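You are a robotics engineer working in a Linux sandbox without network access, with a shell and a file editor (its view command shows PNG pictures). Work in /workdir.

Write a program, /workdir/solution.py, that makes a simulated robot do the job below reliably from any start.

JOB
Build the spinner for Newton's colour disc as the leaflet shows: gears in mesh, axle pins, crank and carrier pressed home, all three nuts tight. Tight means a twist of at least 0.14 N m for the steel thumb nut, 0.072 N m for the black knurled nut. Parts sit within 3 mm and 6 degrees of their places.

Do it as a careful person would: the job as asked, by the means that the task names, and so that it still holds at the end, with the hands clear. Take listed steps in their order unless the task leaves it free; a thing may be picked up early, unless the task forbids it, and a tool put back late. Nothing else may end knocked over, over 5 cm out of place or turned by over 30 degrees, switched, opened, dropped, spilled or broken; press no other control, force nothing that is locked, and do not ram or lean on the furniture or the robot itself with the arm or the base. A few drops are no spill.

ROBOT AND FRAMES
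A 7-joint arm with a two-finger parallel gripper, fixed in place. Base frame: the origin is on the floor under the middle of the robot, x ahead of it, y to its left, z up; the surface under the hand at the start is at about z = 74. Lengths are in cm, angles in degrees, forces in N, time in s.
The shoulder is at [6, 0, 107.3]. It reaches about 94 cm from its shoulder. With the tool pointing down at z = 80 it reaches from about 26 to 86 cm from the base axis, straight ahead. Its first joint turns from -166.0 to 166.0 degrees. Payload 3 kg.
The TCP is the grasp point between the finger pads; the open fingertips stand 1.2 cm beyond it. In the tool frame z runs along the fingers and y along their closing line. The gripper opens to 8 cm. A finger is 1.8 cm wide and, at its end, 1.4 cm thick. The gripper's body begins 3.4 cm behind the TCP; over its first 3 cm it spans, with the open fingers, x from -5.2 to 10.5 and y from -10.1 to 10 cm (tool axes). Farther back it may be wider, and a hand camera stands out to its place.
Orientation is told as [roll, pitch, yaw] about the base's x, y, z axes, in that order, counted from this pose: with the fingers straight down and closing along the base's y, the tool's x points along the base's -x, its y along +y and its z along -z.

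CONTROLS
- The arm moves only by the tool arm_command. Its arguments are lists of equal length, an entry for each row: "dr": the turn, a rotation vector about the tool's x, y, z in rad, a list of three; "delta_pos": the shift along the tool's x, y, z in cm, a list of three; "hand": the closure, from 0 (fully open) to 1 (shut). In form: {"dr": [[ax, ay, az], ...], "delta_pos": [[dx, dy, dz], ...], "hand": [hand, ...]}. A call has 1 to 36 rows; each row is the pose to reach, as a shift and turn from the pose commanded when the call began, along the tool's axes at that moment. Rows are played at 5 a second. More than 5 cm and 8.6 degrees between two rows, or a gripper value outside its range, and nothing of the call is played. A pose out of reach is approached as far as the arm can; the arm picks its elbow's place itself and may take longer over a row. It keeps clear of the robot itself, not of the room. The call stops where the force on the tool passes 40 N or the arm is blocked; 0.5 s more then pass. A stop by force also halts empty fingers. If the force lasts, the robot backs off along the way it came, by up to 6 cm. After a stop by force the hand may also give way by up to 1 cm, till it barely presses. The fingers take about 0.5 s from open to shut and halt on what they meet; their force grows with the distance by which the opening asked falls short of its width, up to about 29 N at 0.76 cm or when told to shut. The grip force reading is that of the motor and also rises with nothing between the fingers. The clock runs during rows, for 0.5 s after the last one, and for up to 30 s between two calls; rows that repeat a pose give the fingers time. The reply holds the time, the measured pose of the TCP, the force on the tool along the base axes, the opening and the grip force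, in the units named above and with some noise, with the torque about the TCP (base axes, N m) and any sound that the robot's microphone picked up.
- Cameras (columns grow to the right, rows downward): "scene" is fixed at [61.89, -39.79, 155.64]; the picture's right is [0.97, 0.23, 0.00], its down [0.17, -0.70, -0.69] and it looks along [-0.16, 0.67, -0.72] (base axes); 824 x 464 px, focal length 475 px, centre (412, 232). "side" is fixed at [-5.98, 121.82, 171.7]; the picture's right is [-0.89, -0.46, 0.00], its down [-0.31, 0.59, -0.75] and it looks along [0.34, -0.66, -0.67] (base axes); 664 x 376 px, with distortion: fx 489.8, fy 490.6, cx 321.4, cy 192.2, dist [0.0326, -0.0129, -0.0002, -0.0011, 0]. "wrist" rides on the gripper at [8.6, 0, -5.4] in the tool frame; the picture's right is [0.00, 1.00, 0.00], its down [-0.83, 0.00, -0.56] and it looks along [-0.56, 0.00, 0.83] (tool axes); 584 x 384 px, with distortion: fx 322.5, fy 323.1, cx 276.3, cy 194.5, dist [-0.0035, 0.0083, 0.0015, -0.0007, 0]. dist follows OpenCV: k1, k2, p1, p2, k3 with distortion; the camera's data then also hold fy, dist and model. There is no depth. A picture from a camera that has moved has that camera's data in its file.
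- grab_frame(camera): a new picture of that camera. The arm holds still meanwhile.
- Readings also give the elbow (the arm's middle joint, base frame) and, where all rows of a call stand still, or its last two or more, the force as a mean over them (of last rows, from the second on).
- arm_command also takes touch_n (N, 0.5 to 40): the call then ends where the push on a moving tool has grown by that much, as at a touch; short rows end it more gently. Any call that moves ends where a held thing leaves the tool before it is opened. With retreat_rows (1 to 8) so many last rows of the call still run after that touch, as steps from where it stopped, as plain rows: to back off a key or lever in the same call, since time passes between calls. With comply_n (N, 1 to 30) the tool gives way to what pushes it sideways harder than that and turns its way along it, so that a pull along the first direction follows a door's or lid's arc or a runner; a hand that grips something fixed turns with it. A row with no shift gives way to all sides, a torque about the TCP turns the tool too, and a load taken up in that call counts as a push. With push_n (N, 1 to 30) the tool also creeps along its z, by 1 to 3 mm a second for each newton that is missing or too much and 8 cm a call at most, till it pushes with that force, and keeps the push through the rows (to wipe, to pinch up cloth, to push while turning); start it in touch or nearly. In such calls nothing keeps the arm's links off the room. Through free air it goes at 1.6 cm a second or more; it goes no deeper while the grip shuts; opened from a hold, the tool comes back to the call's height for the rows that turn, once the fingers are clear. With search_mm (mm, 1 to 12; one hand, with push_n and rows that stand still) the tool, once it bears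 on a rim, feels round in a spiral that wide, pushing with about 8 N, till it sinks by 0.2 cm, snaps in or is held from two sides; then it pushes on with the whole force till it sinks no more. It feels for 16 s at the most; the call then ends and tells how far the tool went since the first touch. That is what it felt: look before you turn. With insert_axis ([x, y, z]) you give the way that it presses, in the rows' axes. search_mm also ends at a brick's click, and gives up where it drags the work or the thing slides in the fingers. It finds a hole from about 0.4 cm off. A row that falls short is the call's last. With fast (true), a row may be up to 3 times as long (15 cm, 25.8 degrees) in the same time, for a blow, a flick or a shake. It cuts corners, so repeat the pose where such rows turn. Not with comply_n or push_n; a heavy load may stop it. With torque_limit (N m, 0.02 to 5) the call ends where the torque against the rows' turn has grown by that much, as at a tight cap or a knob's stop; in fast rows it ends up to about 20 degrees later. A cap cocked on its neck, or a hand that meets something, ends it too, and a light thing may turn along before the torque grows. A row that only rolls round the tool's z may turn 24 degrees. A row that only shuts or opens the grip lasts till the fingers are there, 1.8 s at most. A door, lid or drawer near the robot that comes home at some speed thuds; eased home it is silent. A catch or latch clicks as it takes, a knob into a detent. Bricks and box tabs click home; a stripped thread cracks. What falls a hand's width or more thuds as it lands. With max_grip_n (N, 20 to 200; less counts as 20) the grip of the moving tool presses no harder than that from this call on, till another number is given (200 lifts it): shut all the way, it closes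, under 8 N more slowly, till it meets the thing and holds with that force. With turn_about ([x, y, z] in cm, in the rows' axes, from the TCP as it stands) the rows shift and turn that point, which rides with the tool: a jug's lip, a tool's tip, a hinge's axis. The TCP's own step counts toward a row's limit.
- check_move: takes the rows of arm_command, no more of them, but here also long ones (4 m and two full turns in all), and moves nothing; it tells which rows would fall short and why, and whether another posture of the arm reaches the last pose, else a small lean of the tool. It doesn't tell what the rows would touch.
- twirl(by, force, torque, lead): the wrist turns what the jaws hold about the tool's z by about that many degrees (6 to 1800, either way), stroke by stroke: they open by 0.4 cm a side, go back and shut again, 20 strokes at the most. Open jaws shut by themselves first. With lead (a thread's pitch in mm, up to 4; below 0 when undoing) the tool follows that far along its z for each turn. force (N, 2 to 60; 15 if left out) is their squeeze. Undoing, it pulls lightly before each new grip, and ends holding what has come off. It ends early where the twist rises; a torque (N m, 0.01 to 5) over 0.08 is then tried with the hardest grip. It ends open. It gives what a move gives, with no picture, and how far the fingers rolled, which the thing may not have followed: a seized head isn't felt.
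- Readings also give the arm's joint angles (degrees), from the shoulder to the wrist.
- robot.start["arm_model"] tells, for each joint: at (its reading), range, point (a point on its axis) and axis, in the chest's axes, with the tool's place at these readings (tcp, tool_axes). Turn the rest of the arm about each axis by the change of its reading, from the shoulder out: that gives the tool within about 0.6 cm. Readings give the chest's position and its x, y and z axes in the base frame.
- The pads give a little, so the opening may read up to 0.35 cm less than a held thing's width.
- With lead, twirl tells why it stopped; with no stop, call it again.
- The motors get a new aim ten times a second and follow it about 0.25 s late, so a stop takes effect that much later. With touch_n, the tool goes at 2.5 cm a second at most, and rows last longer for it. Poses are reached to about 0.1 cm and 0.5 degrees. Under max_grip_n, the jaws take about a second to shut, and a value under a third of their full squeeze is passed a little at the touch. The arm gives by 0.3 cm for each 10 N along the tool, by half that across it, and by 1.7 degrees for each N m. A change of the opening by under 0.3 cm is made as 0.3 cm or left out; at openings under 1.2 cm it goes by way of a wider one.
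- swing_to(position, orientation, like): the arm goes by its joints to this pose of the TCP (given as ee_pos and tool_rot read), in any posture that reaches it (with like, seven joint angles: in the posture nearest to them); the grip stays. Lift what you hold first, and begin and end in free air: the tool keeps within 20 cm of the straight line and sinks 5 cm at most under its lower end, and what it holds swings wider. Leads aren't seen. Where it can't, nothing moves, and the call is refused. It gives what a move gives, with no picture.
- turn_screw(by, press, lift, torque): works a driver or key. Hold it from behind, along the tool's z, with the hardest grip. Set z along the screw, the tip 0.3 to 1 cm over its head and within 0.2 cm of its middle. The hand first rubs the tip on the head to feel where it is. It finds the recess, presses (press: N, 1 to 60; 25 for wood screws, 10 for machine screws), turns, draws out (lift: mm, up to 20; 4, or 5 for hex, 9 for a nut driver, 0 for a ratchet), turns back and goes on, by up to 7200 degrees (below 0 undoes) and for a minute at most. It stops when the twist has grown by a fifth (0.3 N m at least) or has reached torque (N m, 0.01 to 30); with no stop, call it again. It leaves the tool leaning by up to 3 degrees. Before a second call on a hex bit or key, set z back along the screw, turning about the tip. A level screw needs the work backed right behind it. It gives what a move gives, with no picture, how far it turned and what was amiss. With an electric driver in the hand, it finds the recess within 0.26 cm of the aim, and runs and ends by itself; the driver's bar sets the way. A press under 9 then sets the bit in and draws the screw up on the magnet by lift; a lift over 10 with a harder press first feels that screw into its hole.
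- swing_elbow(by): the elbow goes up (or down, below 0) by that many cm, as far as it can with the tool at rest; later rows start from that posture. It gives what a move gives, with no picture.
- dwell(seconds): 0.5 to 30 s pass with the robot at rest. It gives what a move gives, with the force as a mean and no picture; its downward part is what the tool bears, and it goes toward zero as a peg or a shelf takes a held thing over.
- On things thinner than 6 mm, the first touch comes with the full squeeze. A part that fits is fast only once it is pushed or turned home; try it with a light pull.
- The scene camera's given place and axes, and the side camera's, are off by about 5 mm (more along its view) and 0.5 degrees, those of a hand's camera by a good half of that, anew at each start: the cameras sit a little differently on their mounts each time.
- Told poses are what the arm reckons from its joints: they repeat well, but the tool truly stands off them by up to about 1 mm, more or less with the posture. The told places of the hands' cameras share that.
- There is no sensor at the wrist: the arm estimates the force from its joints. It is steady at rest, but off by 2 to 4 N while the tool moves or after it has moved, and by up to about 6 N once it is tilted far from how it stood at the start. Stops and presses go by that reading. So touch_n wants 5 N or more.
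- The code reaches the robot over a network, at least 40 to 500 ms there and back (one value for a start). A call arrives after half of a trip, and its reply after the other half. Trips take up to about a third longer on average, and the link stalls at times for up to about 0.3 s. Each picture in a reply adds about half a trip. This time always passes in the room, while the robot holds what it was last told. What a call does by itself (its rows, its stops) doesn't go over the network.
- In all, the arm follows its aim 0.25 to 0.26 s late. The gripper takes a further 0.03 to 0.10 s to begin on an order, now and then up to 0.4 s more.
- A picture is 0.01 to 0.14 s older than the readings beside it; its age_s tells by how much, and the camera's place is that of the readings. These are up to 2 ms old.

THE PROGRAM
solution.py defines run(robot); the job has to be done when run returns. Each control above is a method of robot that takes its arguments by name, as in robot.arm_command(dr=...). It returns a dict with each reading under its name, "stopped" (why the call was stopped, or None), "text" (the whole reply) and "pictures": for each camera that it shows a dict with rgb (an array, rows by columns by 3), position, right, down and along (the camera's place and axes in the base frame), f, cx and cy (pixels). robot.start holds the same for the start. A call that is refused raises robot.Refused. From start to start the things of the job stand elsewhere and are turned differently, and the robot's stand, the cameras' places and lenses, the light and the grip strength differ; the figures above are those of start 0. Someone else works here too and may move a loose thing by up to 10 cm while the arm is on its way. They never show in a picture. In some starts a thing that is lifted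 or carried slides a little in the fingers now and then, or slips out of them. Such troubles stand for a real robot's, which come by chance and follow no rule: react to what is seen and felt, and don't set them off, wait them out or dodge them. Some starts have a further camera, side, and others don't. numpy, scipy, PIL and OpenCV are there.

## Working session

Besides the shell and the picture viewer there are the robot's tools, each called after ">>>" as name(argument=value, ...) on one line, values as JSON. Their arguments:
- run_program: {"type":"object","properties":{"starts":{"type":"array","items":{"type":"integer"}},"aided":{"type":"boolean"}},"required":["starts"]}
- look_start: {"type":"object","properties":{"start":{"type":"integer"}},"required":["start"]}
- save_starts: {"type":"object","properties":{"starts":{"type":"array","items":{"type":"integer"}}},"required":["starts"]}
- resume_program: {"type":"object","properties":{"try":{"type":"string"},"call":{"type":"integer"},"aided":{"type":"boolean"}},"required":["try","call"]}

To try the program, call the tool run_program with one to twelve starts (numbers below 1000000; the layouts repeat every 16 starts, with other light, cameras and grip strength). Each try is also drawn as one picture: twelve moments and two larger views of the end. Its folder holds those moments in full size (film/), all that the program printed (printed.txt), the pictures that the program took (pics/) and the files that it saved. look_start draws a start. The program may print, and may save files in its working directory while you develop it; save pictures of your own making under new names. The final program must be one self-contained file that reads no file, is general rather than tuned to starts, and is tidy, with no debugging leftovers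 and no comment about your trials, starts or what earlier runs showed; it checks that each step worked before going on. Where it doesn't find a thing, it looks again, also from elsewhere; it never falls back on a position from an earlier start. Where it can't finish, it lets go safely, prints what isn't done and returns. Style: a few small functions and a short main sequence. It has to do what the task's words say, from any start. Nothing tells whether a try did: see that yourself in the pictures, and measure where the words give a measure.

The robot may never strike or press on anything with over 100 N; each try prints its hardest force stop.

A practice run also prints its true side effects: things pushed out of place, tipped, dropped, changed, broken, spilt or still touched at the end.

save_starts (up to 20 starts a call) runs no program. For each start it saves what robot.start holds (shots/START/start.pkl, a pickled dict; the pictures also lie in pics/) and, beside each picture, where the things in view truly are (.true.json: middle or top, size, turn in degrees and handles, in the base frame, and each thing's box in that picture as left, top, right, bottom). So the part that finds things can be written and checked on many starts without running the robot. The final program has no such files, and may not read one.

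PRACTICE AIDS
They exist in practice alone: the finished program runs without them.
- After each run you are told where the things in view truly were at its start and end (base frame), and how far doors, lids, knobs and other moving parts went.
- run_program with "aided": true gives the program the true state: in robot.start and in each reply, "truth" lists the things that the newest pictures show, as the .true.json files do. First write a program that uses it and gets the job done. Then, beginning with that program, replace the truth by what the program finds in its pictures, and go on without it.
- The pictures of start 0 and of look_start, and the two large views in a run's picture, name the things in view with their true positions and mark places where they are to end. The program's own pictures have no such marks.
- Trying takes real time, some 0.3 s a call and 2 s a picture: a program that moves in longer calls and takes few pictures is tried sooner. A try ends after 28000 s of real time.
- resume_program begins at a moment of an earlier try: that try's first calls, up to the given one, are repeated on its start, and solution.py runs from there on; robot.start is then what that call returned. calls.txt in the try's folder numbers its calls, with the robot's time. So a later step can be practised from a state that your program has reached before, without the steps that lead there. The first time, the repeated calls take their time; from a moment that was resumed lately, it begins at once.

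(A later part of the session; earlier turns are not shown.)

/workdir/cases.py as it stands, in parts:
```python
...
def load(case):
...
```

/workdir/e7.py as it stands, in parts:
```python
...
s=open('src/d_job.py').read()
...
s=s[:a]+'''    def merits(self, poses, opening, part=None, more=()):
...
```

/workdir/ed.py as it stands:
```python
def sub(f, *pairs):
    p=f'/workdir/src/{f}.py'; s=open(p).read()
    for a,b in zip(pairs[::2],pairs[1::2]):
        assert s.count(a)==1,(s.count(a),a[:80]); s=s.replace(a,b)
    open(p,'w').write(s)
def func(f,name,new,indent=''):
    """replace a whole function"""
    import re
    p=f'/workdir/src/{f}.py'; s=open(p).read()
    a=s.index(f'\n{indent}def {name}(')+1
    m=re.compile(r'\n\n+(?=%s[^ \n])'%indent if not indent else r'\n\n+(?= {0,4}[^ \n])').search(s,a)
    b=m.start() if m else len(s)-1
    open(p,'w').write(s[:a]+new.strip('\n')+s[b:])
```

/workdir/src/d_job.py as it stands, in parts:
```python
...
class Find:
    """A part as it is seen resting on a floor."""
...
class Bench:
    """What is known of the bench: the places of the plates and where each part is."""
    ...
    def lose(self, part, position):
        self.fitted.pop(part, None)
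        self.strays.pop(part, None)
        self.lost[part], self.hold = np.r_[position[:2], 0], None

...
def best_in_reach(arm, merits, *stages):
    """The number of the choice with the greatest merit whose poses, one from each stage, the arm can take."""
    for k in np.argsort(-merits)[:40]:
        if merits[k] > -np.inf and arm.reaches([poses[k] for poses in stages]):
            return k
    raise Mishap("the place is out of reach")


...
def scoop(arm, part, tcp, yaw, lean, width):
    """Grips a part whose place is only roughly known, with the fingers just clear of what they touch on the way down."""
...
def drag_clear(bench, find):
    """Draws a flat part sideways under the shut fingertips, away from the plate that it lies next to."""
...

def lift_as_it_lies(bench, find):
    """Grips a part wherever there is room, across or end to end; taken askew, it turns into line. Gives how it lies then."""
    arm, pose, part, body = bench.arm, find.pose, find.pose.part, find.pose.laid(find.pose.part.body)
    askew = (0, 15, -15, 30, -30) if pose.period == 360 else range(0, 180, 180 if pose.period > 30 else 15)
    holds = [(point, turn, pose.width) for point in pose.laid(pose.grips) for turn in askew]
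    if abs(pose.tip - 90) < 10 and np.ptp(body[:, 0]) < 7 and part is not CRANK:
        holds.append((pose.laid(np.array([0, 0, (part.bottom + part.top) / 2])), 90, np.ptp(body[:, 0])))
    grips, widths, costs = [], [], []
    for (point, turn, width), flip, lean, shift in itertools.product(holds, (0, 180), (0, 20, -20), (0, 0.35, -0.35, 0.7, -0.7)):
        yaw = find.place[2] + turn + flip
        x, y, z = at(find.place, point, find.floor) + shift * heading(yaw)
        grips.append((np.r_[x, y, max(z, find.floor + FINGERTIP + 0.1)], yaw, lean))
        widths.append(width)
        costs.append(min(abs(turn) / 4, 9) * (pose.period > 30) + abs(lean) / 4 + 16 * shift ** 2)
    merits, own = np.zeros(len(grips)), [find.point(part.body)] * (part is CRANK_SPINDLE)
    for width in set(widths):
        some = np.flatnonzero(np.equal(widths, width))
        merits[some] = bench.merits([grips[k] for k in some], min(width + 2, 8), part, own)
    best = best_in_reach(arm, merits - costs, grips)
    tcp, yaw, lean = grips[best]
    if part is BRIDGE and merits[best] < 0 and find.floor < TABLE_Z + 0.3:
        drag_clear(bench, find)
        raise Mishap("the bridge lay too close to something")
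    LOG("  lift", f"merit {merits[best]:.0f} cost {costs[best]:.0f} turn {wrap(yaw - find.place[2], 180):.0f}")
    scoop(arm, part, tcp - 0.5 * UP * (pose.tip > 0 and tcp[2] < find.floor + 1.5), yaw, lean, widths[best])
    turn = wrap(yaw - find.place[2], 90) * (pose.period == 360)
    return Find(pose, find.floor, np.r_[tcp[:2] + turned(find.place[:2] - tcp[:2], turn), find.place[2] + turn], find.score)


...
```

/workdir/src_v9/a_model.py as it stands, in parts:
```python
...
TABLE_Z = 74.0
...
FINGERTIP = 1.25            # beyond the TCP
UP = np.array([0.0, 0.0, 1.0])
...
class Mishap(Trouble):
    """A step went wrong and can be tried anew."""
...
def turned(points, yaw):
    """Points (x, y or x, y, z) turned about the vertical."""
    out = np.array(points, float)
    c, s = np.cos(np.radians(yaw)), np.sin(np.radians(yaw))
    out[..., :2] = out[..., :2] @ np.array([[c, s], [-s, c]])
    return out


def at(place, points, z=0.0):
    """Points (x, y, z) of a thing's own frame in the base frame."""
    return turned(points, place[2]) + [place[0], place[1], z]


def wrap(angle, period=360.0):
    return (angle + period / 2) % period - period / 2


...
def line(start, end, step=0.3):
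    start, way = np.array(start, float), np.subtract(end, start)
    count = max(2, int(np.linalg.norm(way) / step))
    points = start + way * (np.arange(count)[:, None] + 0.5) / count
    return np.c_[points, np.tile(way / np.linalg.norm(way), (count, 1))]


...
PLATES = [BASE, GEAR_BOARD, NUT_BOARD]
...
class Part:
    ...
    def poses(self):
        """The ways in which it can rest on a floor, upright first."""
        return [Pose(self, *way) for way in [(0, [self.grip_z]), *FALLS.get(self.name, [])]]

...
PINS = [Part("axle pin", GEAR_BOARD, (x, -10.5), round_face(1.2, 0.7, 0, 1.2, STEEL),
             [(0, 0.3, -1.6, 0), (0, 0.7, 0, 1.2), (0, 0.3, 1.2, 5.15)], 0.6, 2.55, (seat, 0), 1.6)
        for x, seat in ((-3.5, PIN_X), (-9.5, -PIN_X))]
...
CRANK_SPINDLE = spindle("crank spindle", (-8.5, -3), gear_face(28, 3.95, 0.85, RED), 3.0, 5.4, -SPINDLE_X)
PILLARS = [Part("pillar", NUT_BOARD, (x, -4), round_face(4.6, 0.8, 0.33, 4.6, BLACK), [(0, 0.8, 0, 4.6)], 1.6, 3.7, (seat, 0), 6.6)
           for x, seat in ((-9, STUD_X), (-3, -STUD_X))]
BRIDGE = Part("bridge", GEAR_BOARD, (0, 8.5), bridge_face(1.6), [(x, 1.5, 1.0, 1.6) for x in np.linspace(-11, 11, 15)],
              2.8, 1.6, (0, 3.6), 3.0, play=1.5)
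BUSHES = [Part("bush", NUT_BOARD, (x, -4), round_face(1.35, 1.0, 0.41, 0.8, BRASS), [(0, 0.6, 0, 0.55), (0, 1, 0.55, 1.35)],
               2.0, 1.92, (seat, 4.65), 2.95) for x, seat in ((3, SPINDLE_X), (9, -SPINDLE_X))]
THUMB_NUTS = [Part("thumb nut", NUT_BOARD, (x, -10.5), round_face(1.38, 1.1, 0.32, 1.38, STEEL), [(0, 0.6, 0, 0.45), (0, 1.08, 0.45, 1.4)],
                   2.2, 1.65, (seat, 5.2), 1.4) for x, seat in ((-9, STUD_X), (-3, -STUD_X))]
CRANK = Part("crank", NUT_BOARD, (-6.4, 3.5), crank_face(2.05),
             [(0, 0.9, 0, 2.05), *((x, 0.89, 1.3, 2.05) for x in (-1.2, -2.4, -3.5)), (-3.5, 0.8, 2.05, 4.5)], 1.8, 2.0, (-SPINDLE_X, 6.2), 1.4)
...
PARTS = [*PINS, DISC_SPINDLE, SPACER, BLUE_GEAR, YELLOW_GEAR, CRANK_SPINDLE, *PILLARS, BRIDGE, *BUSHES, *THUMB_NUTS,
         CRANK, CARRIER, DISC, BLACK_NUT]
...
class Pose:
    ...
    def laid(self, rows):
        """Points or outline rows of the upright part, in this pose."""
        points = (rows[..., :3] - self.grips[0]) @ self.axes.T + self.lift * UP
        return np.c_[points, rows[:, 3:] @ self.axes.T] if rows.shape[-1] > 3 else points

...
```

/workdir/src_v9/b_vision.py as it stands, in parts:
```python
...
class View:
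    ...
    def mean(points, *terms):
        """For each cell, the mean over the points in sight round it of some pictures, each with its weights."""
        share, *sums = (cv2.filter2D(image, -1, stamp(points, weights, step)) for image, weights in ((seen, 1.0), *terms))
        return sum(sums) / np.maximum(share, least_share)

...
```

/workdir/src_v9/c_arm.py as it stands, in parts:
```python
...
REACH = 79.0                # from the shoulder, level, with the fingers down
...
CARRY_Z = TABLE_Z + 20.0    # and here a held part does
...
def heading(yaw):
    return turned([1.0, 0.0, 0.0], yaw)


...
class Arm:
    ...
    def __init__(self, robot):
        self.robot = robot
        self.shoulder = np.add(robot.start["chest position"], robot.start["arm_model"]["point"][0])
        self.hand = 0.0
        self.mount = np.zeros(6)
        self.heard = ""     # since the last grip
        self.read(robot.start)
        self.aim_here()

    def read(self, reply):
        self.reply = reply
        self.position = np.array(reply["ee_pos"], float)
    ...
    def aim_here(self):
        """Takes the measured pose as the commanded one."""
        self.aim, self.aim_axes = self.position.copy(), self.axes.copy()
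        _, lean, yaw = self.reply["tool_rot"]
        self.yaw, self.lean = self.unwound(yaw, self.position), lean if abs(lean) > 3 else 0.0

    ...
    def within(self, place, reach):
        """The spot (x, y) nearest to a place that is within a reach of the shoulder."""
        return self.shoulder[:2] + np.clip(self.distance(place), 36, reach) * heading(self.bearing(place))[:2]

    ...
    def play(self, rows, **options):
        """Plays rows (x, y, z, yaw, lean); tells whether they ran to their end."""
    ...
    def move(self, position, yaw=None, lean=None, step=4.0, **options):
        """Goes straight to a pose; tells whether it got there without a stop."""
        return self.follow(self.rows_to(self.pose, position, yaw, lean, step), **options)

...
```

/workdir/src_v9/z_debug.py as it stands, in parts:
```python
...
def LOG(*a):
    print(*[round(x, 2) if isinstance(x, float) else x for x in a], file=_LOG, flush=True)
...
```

View /workdir/v/a.png

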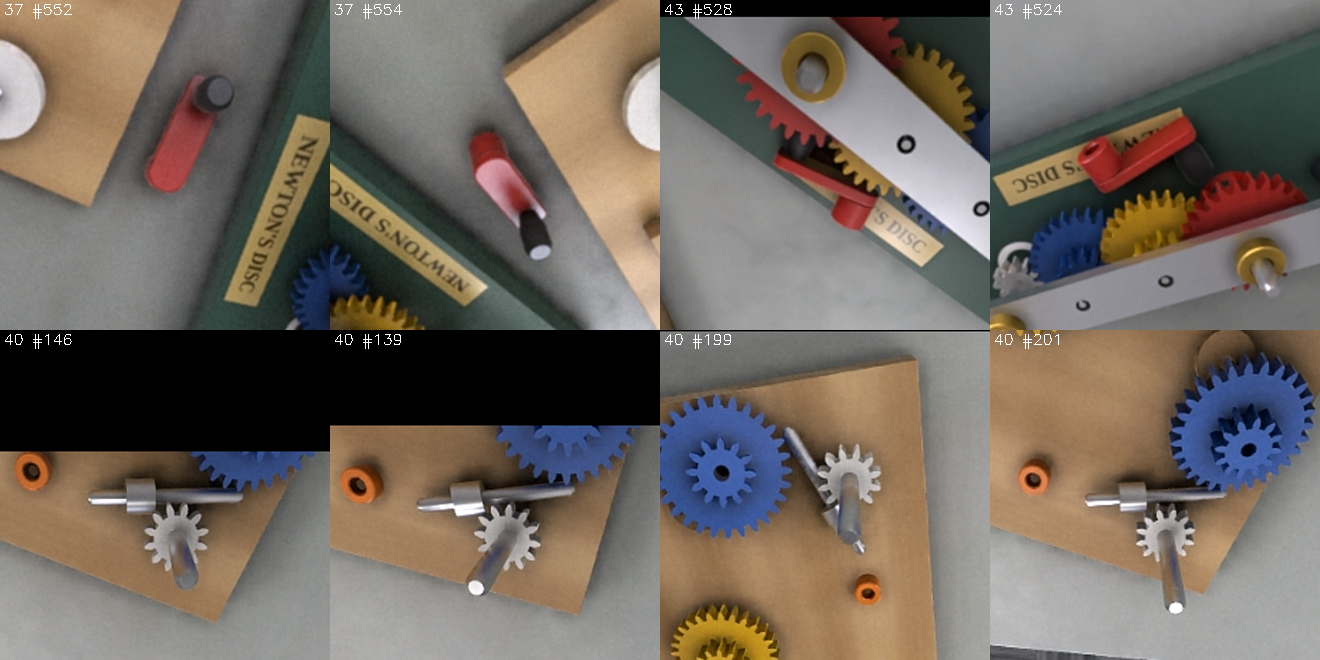

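```bash
cd /workdir && python3 - <<'EOF'
from ed import *
func('d_job','lift_as_it_lies','''def ways_to_hold(pose):
    """The holds (point, turn, width, cost) on a part as it lies: about its usual grips, or anywhere across or end to end."""
    askew = (0, 15, -15, 30, -30) if pose.period == 360 else range(0, 180, 180 if pose.period > 30 else 15)
    holds = [(point + shift * heading(turn), turn, pose.width, abs(turn) / 4 * (pose.period > 30) + 16 * shift ** 2)
             for point, turn, shift in itertools.product(pose.laid(pose.grips), askew, (0, 0.35, -0.35, 0.7, -0.7))]
    for turn in (0, 90) * (pose.period == 360):
        body = turned(pose.laid(pose.part.body), -turn)
        for x in np.arange(body[:, 0].min() + 0.1, body[:, 0].max(), 0.35):
            held = body[abs(body[:, 0] - x) < 0.9]
            left, right = (held[abs(held[:, 1] - end) < 0.2].mean(0) for end in (held[:, 1].max(), held[:, 1].min()))
            cost = 9 + 8 * ((left[0] - x) ** 2 + (right[0] - x) ** 2) + 2 * abs(left[2] - right[2])
            if np.ptp(held[:, 1]) < 7 and cost < 18:
                holds.append((turned(np.r_[x, (left + right)[1:] / 2], turn), turn, np.ptp(held[:, 1]).round(1), cost))
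    return holds


def lift_as_it_lies(bench, find):
    """Grips a part wherever there is room; taken askew, it turns into line. Gives how it lies then."""
    arm, pose, part = bench.arm, find.pose, find.pose.part
    grips, widths, costs = [], [], []
    for (point, turn, width, cost), flip, lean in itertools.product(ways_to_hold(pose), (0, 180), (0, 20, -20)):
        x, y, z = at(find.place, point, find.floor)
        grips.append((np.r_[x, y, max(z, find.floor + FINGERTIP + 0.1)], find.place[2] + turn + flip, lean))
        widths.append(width)
        costs.append(cost + abs(lean) / 4)
    merits, own = np.zeros(len(grips)), [find.point(part.body)] * (part is CRANK_SPINDLE)
    for width in set(widths):
        some = np.flatnonzero(np.equal(widths, width))
        merits[some] = bench.merits([grips[k] for k in some], min(width + 2, 8), part, own)
    best = best_in_reach(arm, merits - costs, grips)
    tcp, yaw, lean = grips[best]
    if part is BRIDGE and merits[best] < 0 and find.floor < TABLE_Z + 0.3:
        drag_clear(bench, find)
        raise Mishap("the bridge lay too close to something")
    LOG("  lift", f"merit {merits[best]:.0f} cost {costs[best]:.0f} turn {wrap(yaw - find.place[2], 180):.0f}")
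    scoop(arm, part, tcp - 0.5 * UP * (pose.tip > 0 and tcp[2] < find.floor + 1.5), yaw, lean, widths[best])
    turn = wrap(yaw - find.place[2], 90) * (pose.period == 360)
    return Find(pose, find.floor, np.r_[tcp[:2] + turned(find.place[:2] - tcp[:2], turn), find.place[2] + turn], find.score)
''')
sub('c_arm','''                self.aim_here()
                raise Mishap("the arm did not reach its pose")
            self.play([wanted])
''','''                self.unwind()
                raise Mishap("the arm did not reach its pose")
            self.play([wanted])

    def unwind(self):
        """Gets the joints away from their ends: lifts the hand high and swings the arm into a posture like its first one."""
        self.aim_here()
        high = np.r_[self.within(self.aim, REACH - 3), TABLE_Z + 30]
        self.move(np.r_[self.aim[:2], high[2]], step=2)
        self.aim_here()
        if self.position[2] > CARRY_Z:
            bearing, first = self.bearing(high), self.robot.start["joint angles"]
            self.call(self.robot.swing_to, position=high.tolist(), orientation=[0, 0, bearing], like=[bearing, *first[1:6], 0])
            self.aim_here()
''')
EOF
cat > t35.py <<'EOF'
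from replay import *
import time
for part in PARTS[1:]:
    for pose in part.poses:
        if pose.tip and part not in (PILLARS[1],BUSHES[1],THUMB_NUTS[1]):
            h=[x for x in ways_to_hold(pose) if x[3]>=9 and (x[1]==90 or x[1]==0)]
            print(part.name,pose.tip,len(ways_to_hold(pose)),' '.join(f'{t}@{p[0]:.1f},{p[1]:.1f},{p[2]:.1f}w{w}c{c:.0f}' for p,t,w,c in h[::max(1,len(h)//5)]))
class R2:
    Refused=Exception
    def __init__(s,st): s.start=st
    def check_move(s,**o): return {'text':'every row is in reach'}
def dec(x):
    if isinstance(x,tuple) and len(x)==2 and x[0]=='P': return PARTS[x[1]]
    if isinstance(x,tuple) and len(x)==2 and x[0]=='L': return PLATES[x[1]]
    if isinstance(x,dict): return {dec(k):dec(v) for k,v in x.items()}
    return x
dv.scoop=lambda arm,part,tcp,yaw,lean,w: print('   scoop',tcp,round(yaw),lean,w)
for run,call,part,k,floor,place in (('030_start137',545,CRANK,1,74,[72.48,27.62,219.]),('030_start143',518,CRANK,3,76.7,[52.92,50.58,6.]),('030_start140',110,PINS[1],1,76.2,[32.03,56.86,321.])):
    f=[f for f in sorted(glob.glob(f'runs/{run}/state_*.pkl')) if int(f[-8:-4])<=call][-1]; st=pickle.load(open(f,'rb'))
    b=Bench(R2(pickle.load(open(f'shots/{int(run[-3:])%16}/start.pkl','rb')))); b.__dict__.update({k_:dec(v) for k_,v in st['bench'].items()}); b.hold=None; b.lose(part,place); b.failed=[]
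    t=time.time(); lift_as_it_lies(b,Find(part.poses[k],floor,np.array(place),0.5)); print(f'{time.time()-t:.1f}s')
EOF
python3 t35.py
```

```text
axle pin 96 97 0@-3.9,0.0,1.0w0.6c11 0@-2.2,0.0,0.8w1.4c10 0@-0.8,-0.0,0.8w1.4c15 0@1.0,0.0,0.5w0.6c10 0@2.4,0.0,0.3w0.6c9 90@-0.6,0.1,0.6w6.8c11
disc spindle 100 100 0@-5.2,0.0,1.9w0.8c11 0@-3.4,-0.0,1.6w1.5c12 0@-1.3,-0.0,1.4w2.8c13 0@0.8,0.0,1.0w0.8c9 0@2.5,0.0,0.7w0.8c10
spacer 90 32 0@-0.7,0.0,0.7w1.4c11 0@-0.4,0.0,0.7w1.4c9 0@-0.0,0.0,0.7w1.4c11 90@-0.3,-0.6,0.8w1.0c12 90@-0.3,-0.2,0.7w1.0c10 90@-0.3,0.1,0.7w1.0c10 90@-0.3,0.5,0.7w1.0c11
crank spindle 62 70 0@-6.5,0.0,0.6w0.8c12 0@-4.8,-0.0,1.4w1.4c10 0@-2.3,-0.0,3.0w6.0c11 0@-0.9,-0.0,2.4w6.0c14 0@1.5,0.0,4.5w0.8c10
crank spindle 125 69 0@-2.0,0.0,5.4w0.8c12 0@-1.0,0.0,4.5w1.4c14 0@1.5,-0.0,2.3w6.0c13 0@2.5,-0.0,2.7w6.0c9 0@3.6,0.0,3.2w6.0c15 0@5.7,0.0,0.5w0.8c10 90@2.4,1.7,2.7w3.8c18
pillar 90 93 0@-2.2,-0.0,0.7w1.6c11 0@-1.1,-0.0,0.7w1.6c10 0@-0.1,-0.0,0.7w1.6c9 0@1.0,-0.0,0.7w1.6c9 0@2.0,-0.0,0.7w1.6c10 90@-0.0,-0.0,0.8w4.6c9
bush 90 35 0@-1.0,0.0,1.0w2.0c15 0@-0.3,0.0,1.0w2.0c9 90@-0.4,-0.9,0.9w1.4c13 90@-0.4,-0.2,1.0w1.4c9 90@-0.4,0.5,1.0w1.4c10
bush 54 37 0@-1.1,0.0,1.1w2.0c17 0@-0.4,0.0,1.0w2.0c11 0@0.3,0.0,1.0w2.0c11 90@-0.2,-0.9,0.7w2.0c18 90@-0.2,-0.2,0.7w2.0c11 90@-0.2,0.5,0.7w2.0c13
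bush 180 60 
thumb nut 90 35 0@-0.9,0.0,1.1w2.1c14 0@-0.2,0.0,1.1w2.1c9 90@-0.3,-1.0,1.1w1.4c12 90@-0.3,-0.3,1.1w1.4c10 90@-0.3,0.4,1.1w1.4c10
thumb nut 180 60 
crank 21 48 0@-1.4,0.0,0.7w1.8c16 0@-0.0,-0.0,1.4w1.8c9 0@1.4,0.0,1.3w1.8c9 0@2.8,-0.0,0.9w1.8c9 0@4.2,-0.0,1.6w1.8c13 90@1.7,-0.1,1.8w6.5c14
crank 90 53 0@-3.3,3.5,0.9w1.8c11 0@-1.5,1.8,0.9w5.3c10 0@0.2,0.0,0.8w1.6c10 90@-0.5,-0.1,0.9w3.2c9 90@-0.5,1.7,0.9w3.2c15 90@-2.4,3.4,0.9w2.1c10
crank 90 53 0@-3.3,-3.5,0.9w1.8c11 0@-1.5,-1.8,0.8w5.3c10 0@0.2,-0.0,1.0w1.6c10 90@-2.4,-3.6,0.9w2.1c9 90@-2.4,-1.8,0.9w2.1c14 90@-0.5,-0.1,0.9w3.2c9
crank 146 50 0@-1.3,0.0,1.9w1.8c16 0@0.4,0.0,1.4w1.8c9 0@2.2,-0.0,2.1w1.8c9 0@3.9,0.0,2.2w1.8c10 90@2.0,-0.8,1.3w6.8c16
carrier 63 42 0@-3.5,0.0,1.0w1.8c13 0@-1.7,-0.0,1.6w3.4c10 0@-0.7,-0.0,1.5w3.4c15 90@-2.0,-1.2,0.9w3.0c15 90@-1.2,0.2,2.2w4.7c12 90@-2.0,1.2,0.9w3.0c16
carrier 119 41 0@-2.0,0.0,2.5w1.8c14 0@-0.2,-0.0,1.6w3.4c10 0@0.8,-0.0,1.8w3.4c16 90@-0.4,-1.6,2.6w2.7c16 90@0.2,-0.2,1.1w4.7c13 90@-0.5,1.2,2.4w3.1c17
black nut 90 37 0@-0.9,-0.0,1.3w2.6c14 0@-0.2,-0.0,1.3w2.6c9 90@-0.3,-1.2,1.3w1.4c14 90@-0.3,-0.5,1.2w1.4c10 90@-0.3,0.2,1.2w1.4c10 90@-0.3,0.9,1.3w1.4c11
black nut 180 60 
  lift merit 7 cost 22 turn -90
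   scoop [71.54 26.08 75.86] 489 20 6.5
3.5s
  lift merit 15 cost 16 turn 0
   scoop [50.01 46.73 77.55] 6 -20 1.8
4.7s
  lift merit 23 cost 15 turn 0
   scoop [29.29 59.13 77.05] 501 20 0.6
3.0s
```

```bash
cd /workdir && ls && cat build.sh && wc -l src/*.py
```

```text
__pycache__
build.sh
cal1.py
cases.py
dv.py
e7.py
e8.py
e9.py
ed.py
exams.pkl
exams.py
final.py
geo.py
lay.py
layouts.pkl
lg.sh
lg2.sh
lib0.py
m2.py
m3.py
m4.py
meas.py
mkset.py
mock.py
mont.py
p4.npy
pics
replay.py
rs.py
runs
set.pkl
shots
solution.py
solution_027.py
src
src_v1
src_v2
src_v3
src_v4
src_v4pre
src_v5
src_v6
src_v7
src_v8
src_v9
st.py
start0
t1.py
t10.py
t11.py
t12.py
t13.py
t14.py
t15.py
t16.py
t17.py
t18.py
t2.py
t20.py
t21.py
t22.py
t23.py
t24.py
t25.py
t26.py
t27.pkl
t27.py
t28.py
t29.py
t3.py
t30.py
t31.py
t32.py
t33.py
t34.py
t35.py
t4.py
t5.py
t6.py
t7.py
t8.py
t9.py
v
vis.py
x1.py
x10.py
x2.py
x3.py
x4.py
x5.py
x6.py
x7.py
x7_head.py
x7_plan.py
x8.py
x9.py
cat src/a_model.py src/b_vision.py src/c_arm.py src/d_job.py src/z_debug.py $1 > solution.py; python3 -m py_compile solution.py
  314 src/a_model.py
  242 src/b_vision.py
  229 src/c_arm.py
 1063 src/d_job.py
   66 src/z_debug.py
 1914 total
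```

```bash
cd /workdir && cat src/c_arm.py
```

```text
# ---------------------------------------------------------------- moving

FINGERS_DOWN = np.diag([-1.0, 1.0, -1.0])
STIFFNESS = 25.0            # N for each cm that the arm gives upward
GIVE = 0.015                # and cm for each N that it gives sideways
REACH = 79.0                # from the shoulder, level, with the fingers down
WRIST = 22.0                # behind the TCP
WRIST_TURNS = (-100, 188)   # the hand's yaw against its bearing from the shoulder
LOOK_Z = TABLE_Z + 15.5     # the empty hand clears everything here
CARRY_Z = TABLE_Z + 20.0    # and here a held part does


def tool_axes(yaw, lean=0.0):
    """The tool's axes; with a lean above 0 the fingers point towards the camera's side."""
    return Rotation.from_euler("xyz", [0, lean, yaw], degrees=True).as_matrix() @ FINGERS_DOWN


def heading(yaw):
    return turned([1.0, 0.0, 0.0], yaw)


def hand_boxes(opening):
    """One half of the hand as boxes in its own axes: finger, body, the block behind it, camera, bracket and wrist."""
    gap = opening / 2
    return np.array([[(-0.9, gap, -0.7), (0.9, gap + 1.4, FINGERTIP)], [(-1.1, gap, -3.5), (1.1, gap + 2.4, -0.7)],
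                     [(-2.1, 0, -6), (2.1, 10.2, -3.4)], [(-3, 0, -12), (3, 10.4, -6)], [(-5.2, 0, -8.2), (0, 1.7, -4.7)],
                     [(7.2, 0, -8.5), (10.9, 1.5, -4.8)], [(0, 0, -10), (8, 0.7, -6.5)], [(-5, 0, -25), (5, 5, -12)]])


def clearance(points, tcp, axes, opening):
    """The least distance from points to the hand; below 0 if some are inside it."""
    boxes, local = hand_boxes(opening), (points - tcp) @ axes
    local[:, 1] = abs(local[:, 1])
    beyond = np.maximum(boxes[:, None, 0] - local, local - boxes[:, None, 1])
    return (np.linalg.norm(np.maximum(beyond, 0), axis=2) + np.minimum(beyond.max(2), 0)).min()


class Arm:
    """The robot's arm, moved by absolute poses: a position, a yaw and a lean."""

    def __init__(self, robot):
        self.robot = robot
        self.shoulder = np.add(robot.start["chest position"], robot.start["arm_model"]["point"][0])
        self.hand = 0.0
        self.mount = np.zeros(6)
        self.heard = ""     # since the last grip
        self.read(robot.start)
        self.aim_here()

    def read(self, reply):
        self.reply = reply
        self.position = np.array(reply["ee_pos"], float)
        self.axes = Rotation.from_euler("xyz", reply["tool_rot"], degrees=True).as_matrix() @ FINGERS_DOWN
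        self.force = np.array(reply["wrist_force"], float)
        self.opening = reply["opening"]
        self.heard += "".join(row for row in reply["text"].splitlines() if row.startswith("heard"))

    def aim_here(self):
        """Takes the measured pose as the commanded one."""
        self.aim, self.aim_axes = self.position.copy(), self.axes.copy()
        _, lean, yaw = self.reply["tool_rot"]
        self.yaw, self.lean = self.unwound(yaw, self.position), lean if abs(lean) > 3 else 0.0

    def distance(self, position):
        return np.hypot(position[0] - self.shoulder[0], position[1] - self.shoulder[1])

    def bearing(self, position):
        return np.degrees(np.arctan2(position[1] - self.shoulder[1], position[0] - self.shoulder[0]))

    def unwound(self, yaw, position):
        """The same yaw, counted so that the wrist gets there without passing its stop."""
        middle = self.bearing(position) + np.mean(WRIST_TURNS)
        return middle + wrap(yaw - middle)

    def turns_to(self, yaw, position):
        return WRIST_TURNS[0] <= self.unwound(yaw, position) - self.bearing(position) <= WRIST_TURNS[1]

    def within(self, place, reach):
        """The spot (x, y) nearest to a place that is within a reach of the shoulder."""
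        return self.shoulder[:2] + np.clip(self.distance(place), 36, reach) * heading(self.bearing(place))[:2]

    def spans(self, position, yaw, lean):
        return self.distance(position - WRIST * tool_axes(yaw, lean)[:, 2]) < REACH + 1.2

    def reaches(self, poses):
        """Whether the joints allow these poses, one after another, and the ways into them."""
        if not any(lean for *_, lean in poses):
            return True
        rows = [self.pose]
        for position, yaw, lean in poses:
            rows += self.rows_to(rows[-1], position + 6 * UP - 5 * tool_axes(yaw, lean)[:, 2], yaw, lean)[::-4][::-1]
            rows += self.rows_to(rows[-1], position)[-1:]
        return "every row is in reach" in self.robot.check_move(**self.command(rows[1:]))["text"]

    def command(self, rows):
        """The arguments for a call that plays these rows; the turns are counted on past half a turn."""
        turns = [np.zeros(3)]
        for row in rows:
            turn = Rotation.from_matrix(self.aim_axes.T @ tool_axes(*row[3:])).as_rotvec()
            turns.append(turn * (1 - 2 * np.pi / np.linalg.norm(turn)) if np.linalg.norm(turn - turns[-1]) > np.pi else turn)
        return {"dr": np.array(turns[1:]).tolist(), "hand": [self.hand] * len(rows),
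                "delta_pos": [((row[:3] - self.aim) @ self.aim_axes).tolist() for row in rows]}

    def call(self, control, **arguments):
        try:
            self.read(control(**arguments))
        except self.robot.Refused as refusal:
            raise Mishap(f"a move was refused: {refusal}") from None

    def play(self, rows, **options):
        """Plays rows (x, y, z, yaw, lean); tells whether they ran to their end."""
        self.call(self.robot.arm_command, **self.command(rows), **options)
        stopped, end = self.reply["stopped"], rows[-1]
        if stopped and ("row's line" not in stopped or end[3] != self.yaw):
            self.aim_here()
            return False
        way = end[:3] - self.aim
        self.aim = self.aim + way * (((self.position - self.aim) @ way) / max(way @ way, 1e-9) if stopped else 1)
        self.aim_axes, (self.yaw, self.lean) = tool_axes(*end[3:]), end[3:]
        if "push_n" in options:
            self.aim[2] = self.position[2] - self.force[2] / STIFFNESS
        return not stopped

    def rows_to(self, start, position, yaw=None, lean=None, step=4.0):
        """Rows on the straight way from one pose to another, so many cm apart."""
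        end = np.r_[position, start[3] if yaw is None else self.unwound(yaw, position), start[4] if lean is None else lean]
        count = int(max(np.linalg.norm(end[:3] - start[:3]) / step, np.linalg.norm(end[3:] - start[3:]) / 7.5)) + 1
        return [start + (end - start) * k / count for k in range(1, count + 1)]

    @property
    def pose(self):
        return np.r_[self.aim, self.yaw, self.lean]

    def follow(self, rows, **options):
        """Plays any number of rows, in calls that turn by less than half a turn."""
        while rows:
            count = len(list(itertools.takewhile(lambda row: abs(row[3] - self.yaw) < 170, rows[:36])))
            if not self.play(rows[:count], **options):
                return False
            rows = rows[count:]
        return True

    def move(self, position, yaw=None, lean=None, step=4.0, **options):
        """Goes straight to a pose; tells whether it got there without a stop."""
        return self.follow(self.rows_to(self.pose, position, yaw, lean, step), **options)

    def travel(self, rows):
        """Follows rows through free air."""
        if not self.spans(rows[-1][:3], *rows[-1][3:]):
            raise Mishap("the place is out of reach")
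        if not self.follow(rows):
            raise Mishap("the arm was stopped on its way: " + self.reply["stopped"])
        self.settle(0.25)

    def hop(self, position, yaw=None, lean=None):
        """Goes to a pose, crossing at the greater of the two heights unless both are clear of everything."""
        height = min(max(self.aim[2], position[2]), CARRY_Z)
        rows = self.rows_to(self.pose, np.r_[self.aim[:2], max(self.aim[2], height)], step=3)
        rows += self.rows_to(rows[-1], np.r_[position[:2], max(position[2], height)], yaw, lean)
        self.travel(rows + self.rows_to(rows[-1], position, step=3))

    def settle(self, tolerance=0.035):
        """Corrects what friction and earlier contacts leave between the commanded and the measured pose."""
        wanted, axes = self.pose, tool_axes(self.yaw, self.lean)
        for _ in range(4):
            miss = (wanted[:3] - self.position) * [1, 1, 0.5]
            if np.linalg.norm(miss) < tolerance and Rotation.from_matrix(axes @ self.axes.T).magnitude() < 0.004 + tolerance / 30:
                break
            self.aim, self.aim_axes = self.position.copy(), self.axes.copy()
            turn = Rotation.from_matrix(axes @ self.axes.T).magnitude()
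            if np.linalg.norm(wanted[:3] - self.aim) > 4 or turn > 0.13:
                self.unwind()
                raise Mishap("the arm did not reach its pose")
            self.play([wanted])

    def unwind(self):
        """Gets the joints away from their ends: lifts the hand high and swings the arm into a posture like its first one."""
        self.aim_here()
        high = np.r_[self.within(self.aim, REACH - 3), TABLE_Z + 30]
        self.move(np.r_[self.aim[:2], high[2]], step=2)
        self.aim_here()
        if self.position[2] > CARRY_Z:
            bearing, first = self.bearing(high), self.robot.start["joint angles"]
            self.call(self.robot.swing_to, position=high.tolist(), orientation=[0, 0, bearing], like=[bearing, *first[1:6], 0])
            self.aim_here()

    def push(self, force, rows, **options):
        """Presses straight down with a force through some rows."""
        return self.follow(rows, push_n=force, insert_axis=(-UP @ self.aim_axes).tolist(), **options)

    def roll(self, angle, step=22, **options):
        """Rolls the upright hand on the spot; tells whether it got round without a stop."""
        calls = int(abs(angle) / 160) + 1
        count = int(abs(angle) / calls / step) + 1
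        turns = np.outer(np.arange(1, count + 1), [0, 0, 0, angle / calls / count, 0])
        return all(self.play(self.pose + turns, **options) for _ in range(calls))

    def twirl(self, **options):
        """Lets the wrist screw on what the fingers hold; gives why it stopped."""
        self.call(self.robot.twirl, **options)
        self.aim_here()
        self.open_to(self.opening)
        return self.reply["stopped"] or ""

    def ease(self):
        """Takes the push off what the hand bears on."""
        if self.force[2] > 5:
            self.move(self.aim + UP * self.force[2] / STIFFNESS, step=0.5)
            self.aim[2] = self.position[2]

    def open_to(self, width):
        """Sets the opening for the next move."""
        self.hand = float(np.clip(1 - width / 8, 0, 1))

    def grip(self, width):
        self.open_to(width)
        self.play([self.pose])
        self.heard = ""

    def holds(self, width):
        return self.hand == 1 and abs(self.opening - width + 0.1) < 0.33

    def look(self):
        """A picture of the hand camera, without what the fingers hide."""
        view = View(self.robot.grab_frame(camera="wrist")["pictures"]["wrist"], self.mount)
        corners = [np.array(list(itertools.product(*finger.T))) for finger in hand_boxes(self.opening)[:2]]
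        return view.behind([self.position + (points * [1, side, 1]) @ self.axes.T for points in corners for side in (-1, 1)])
```

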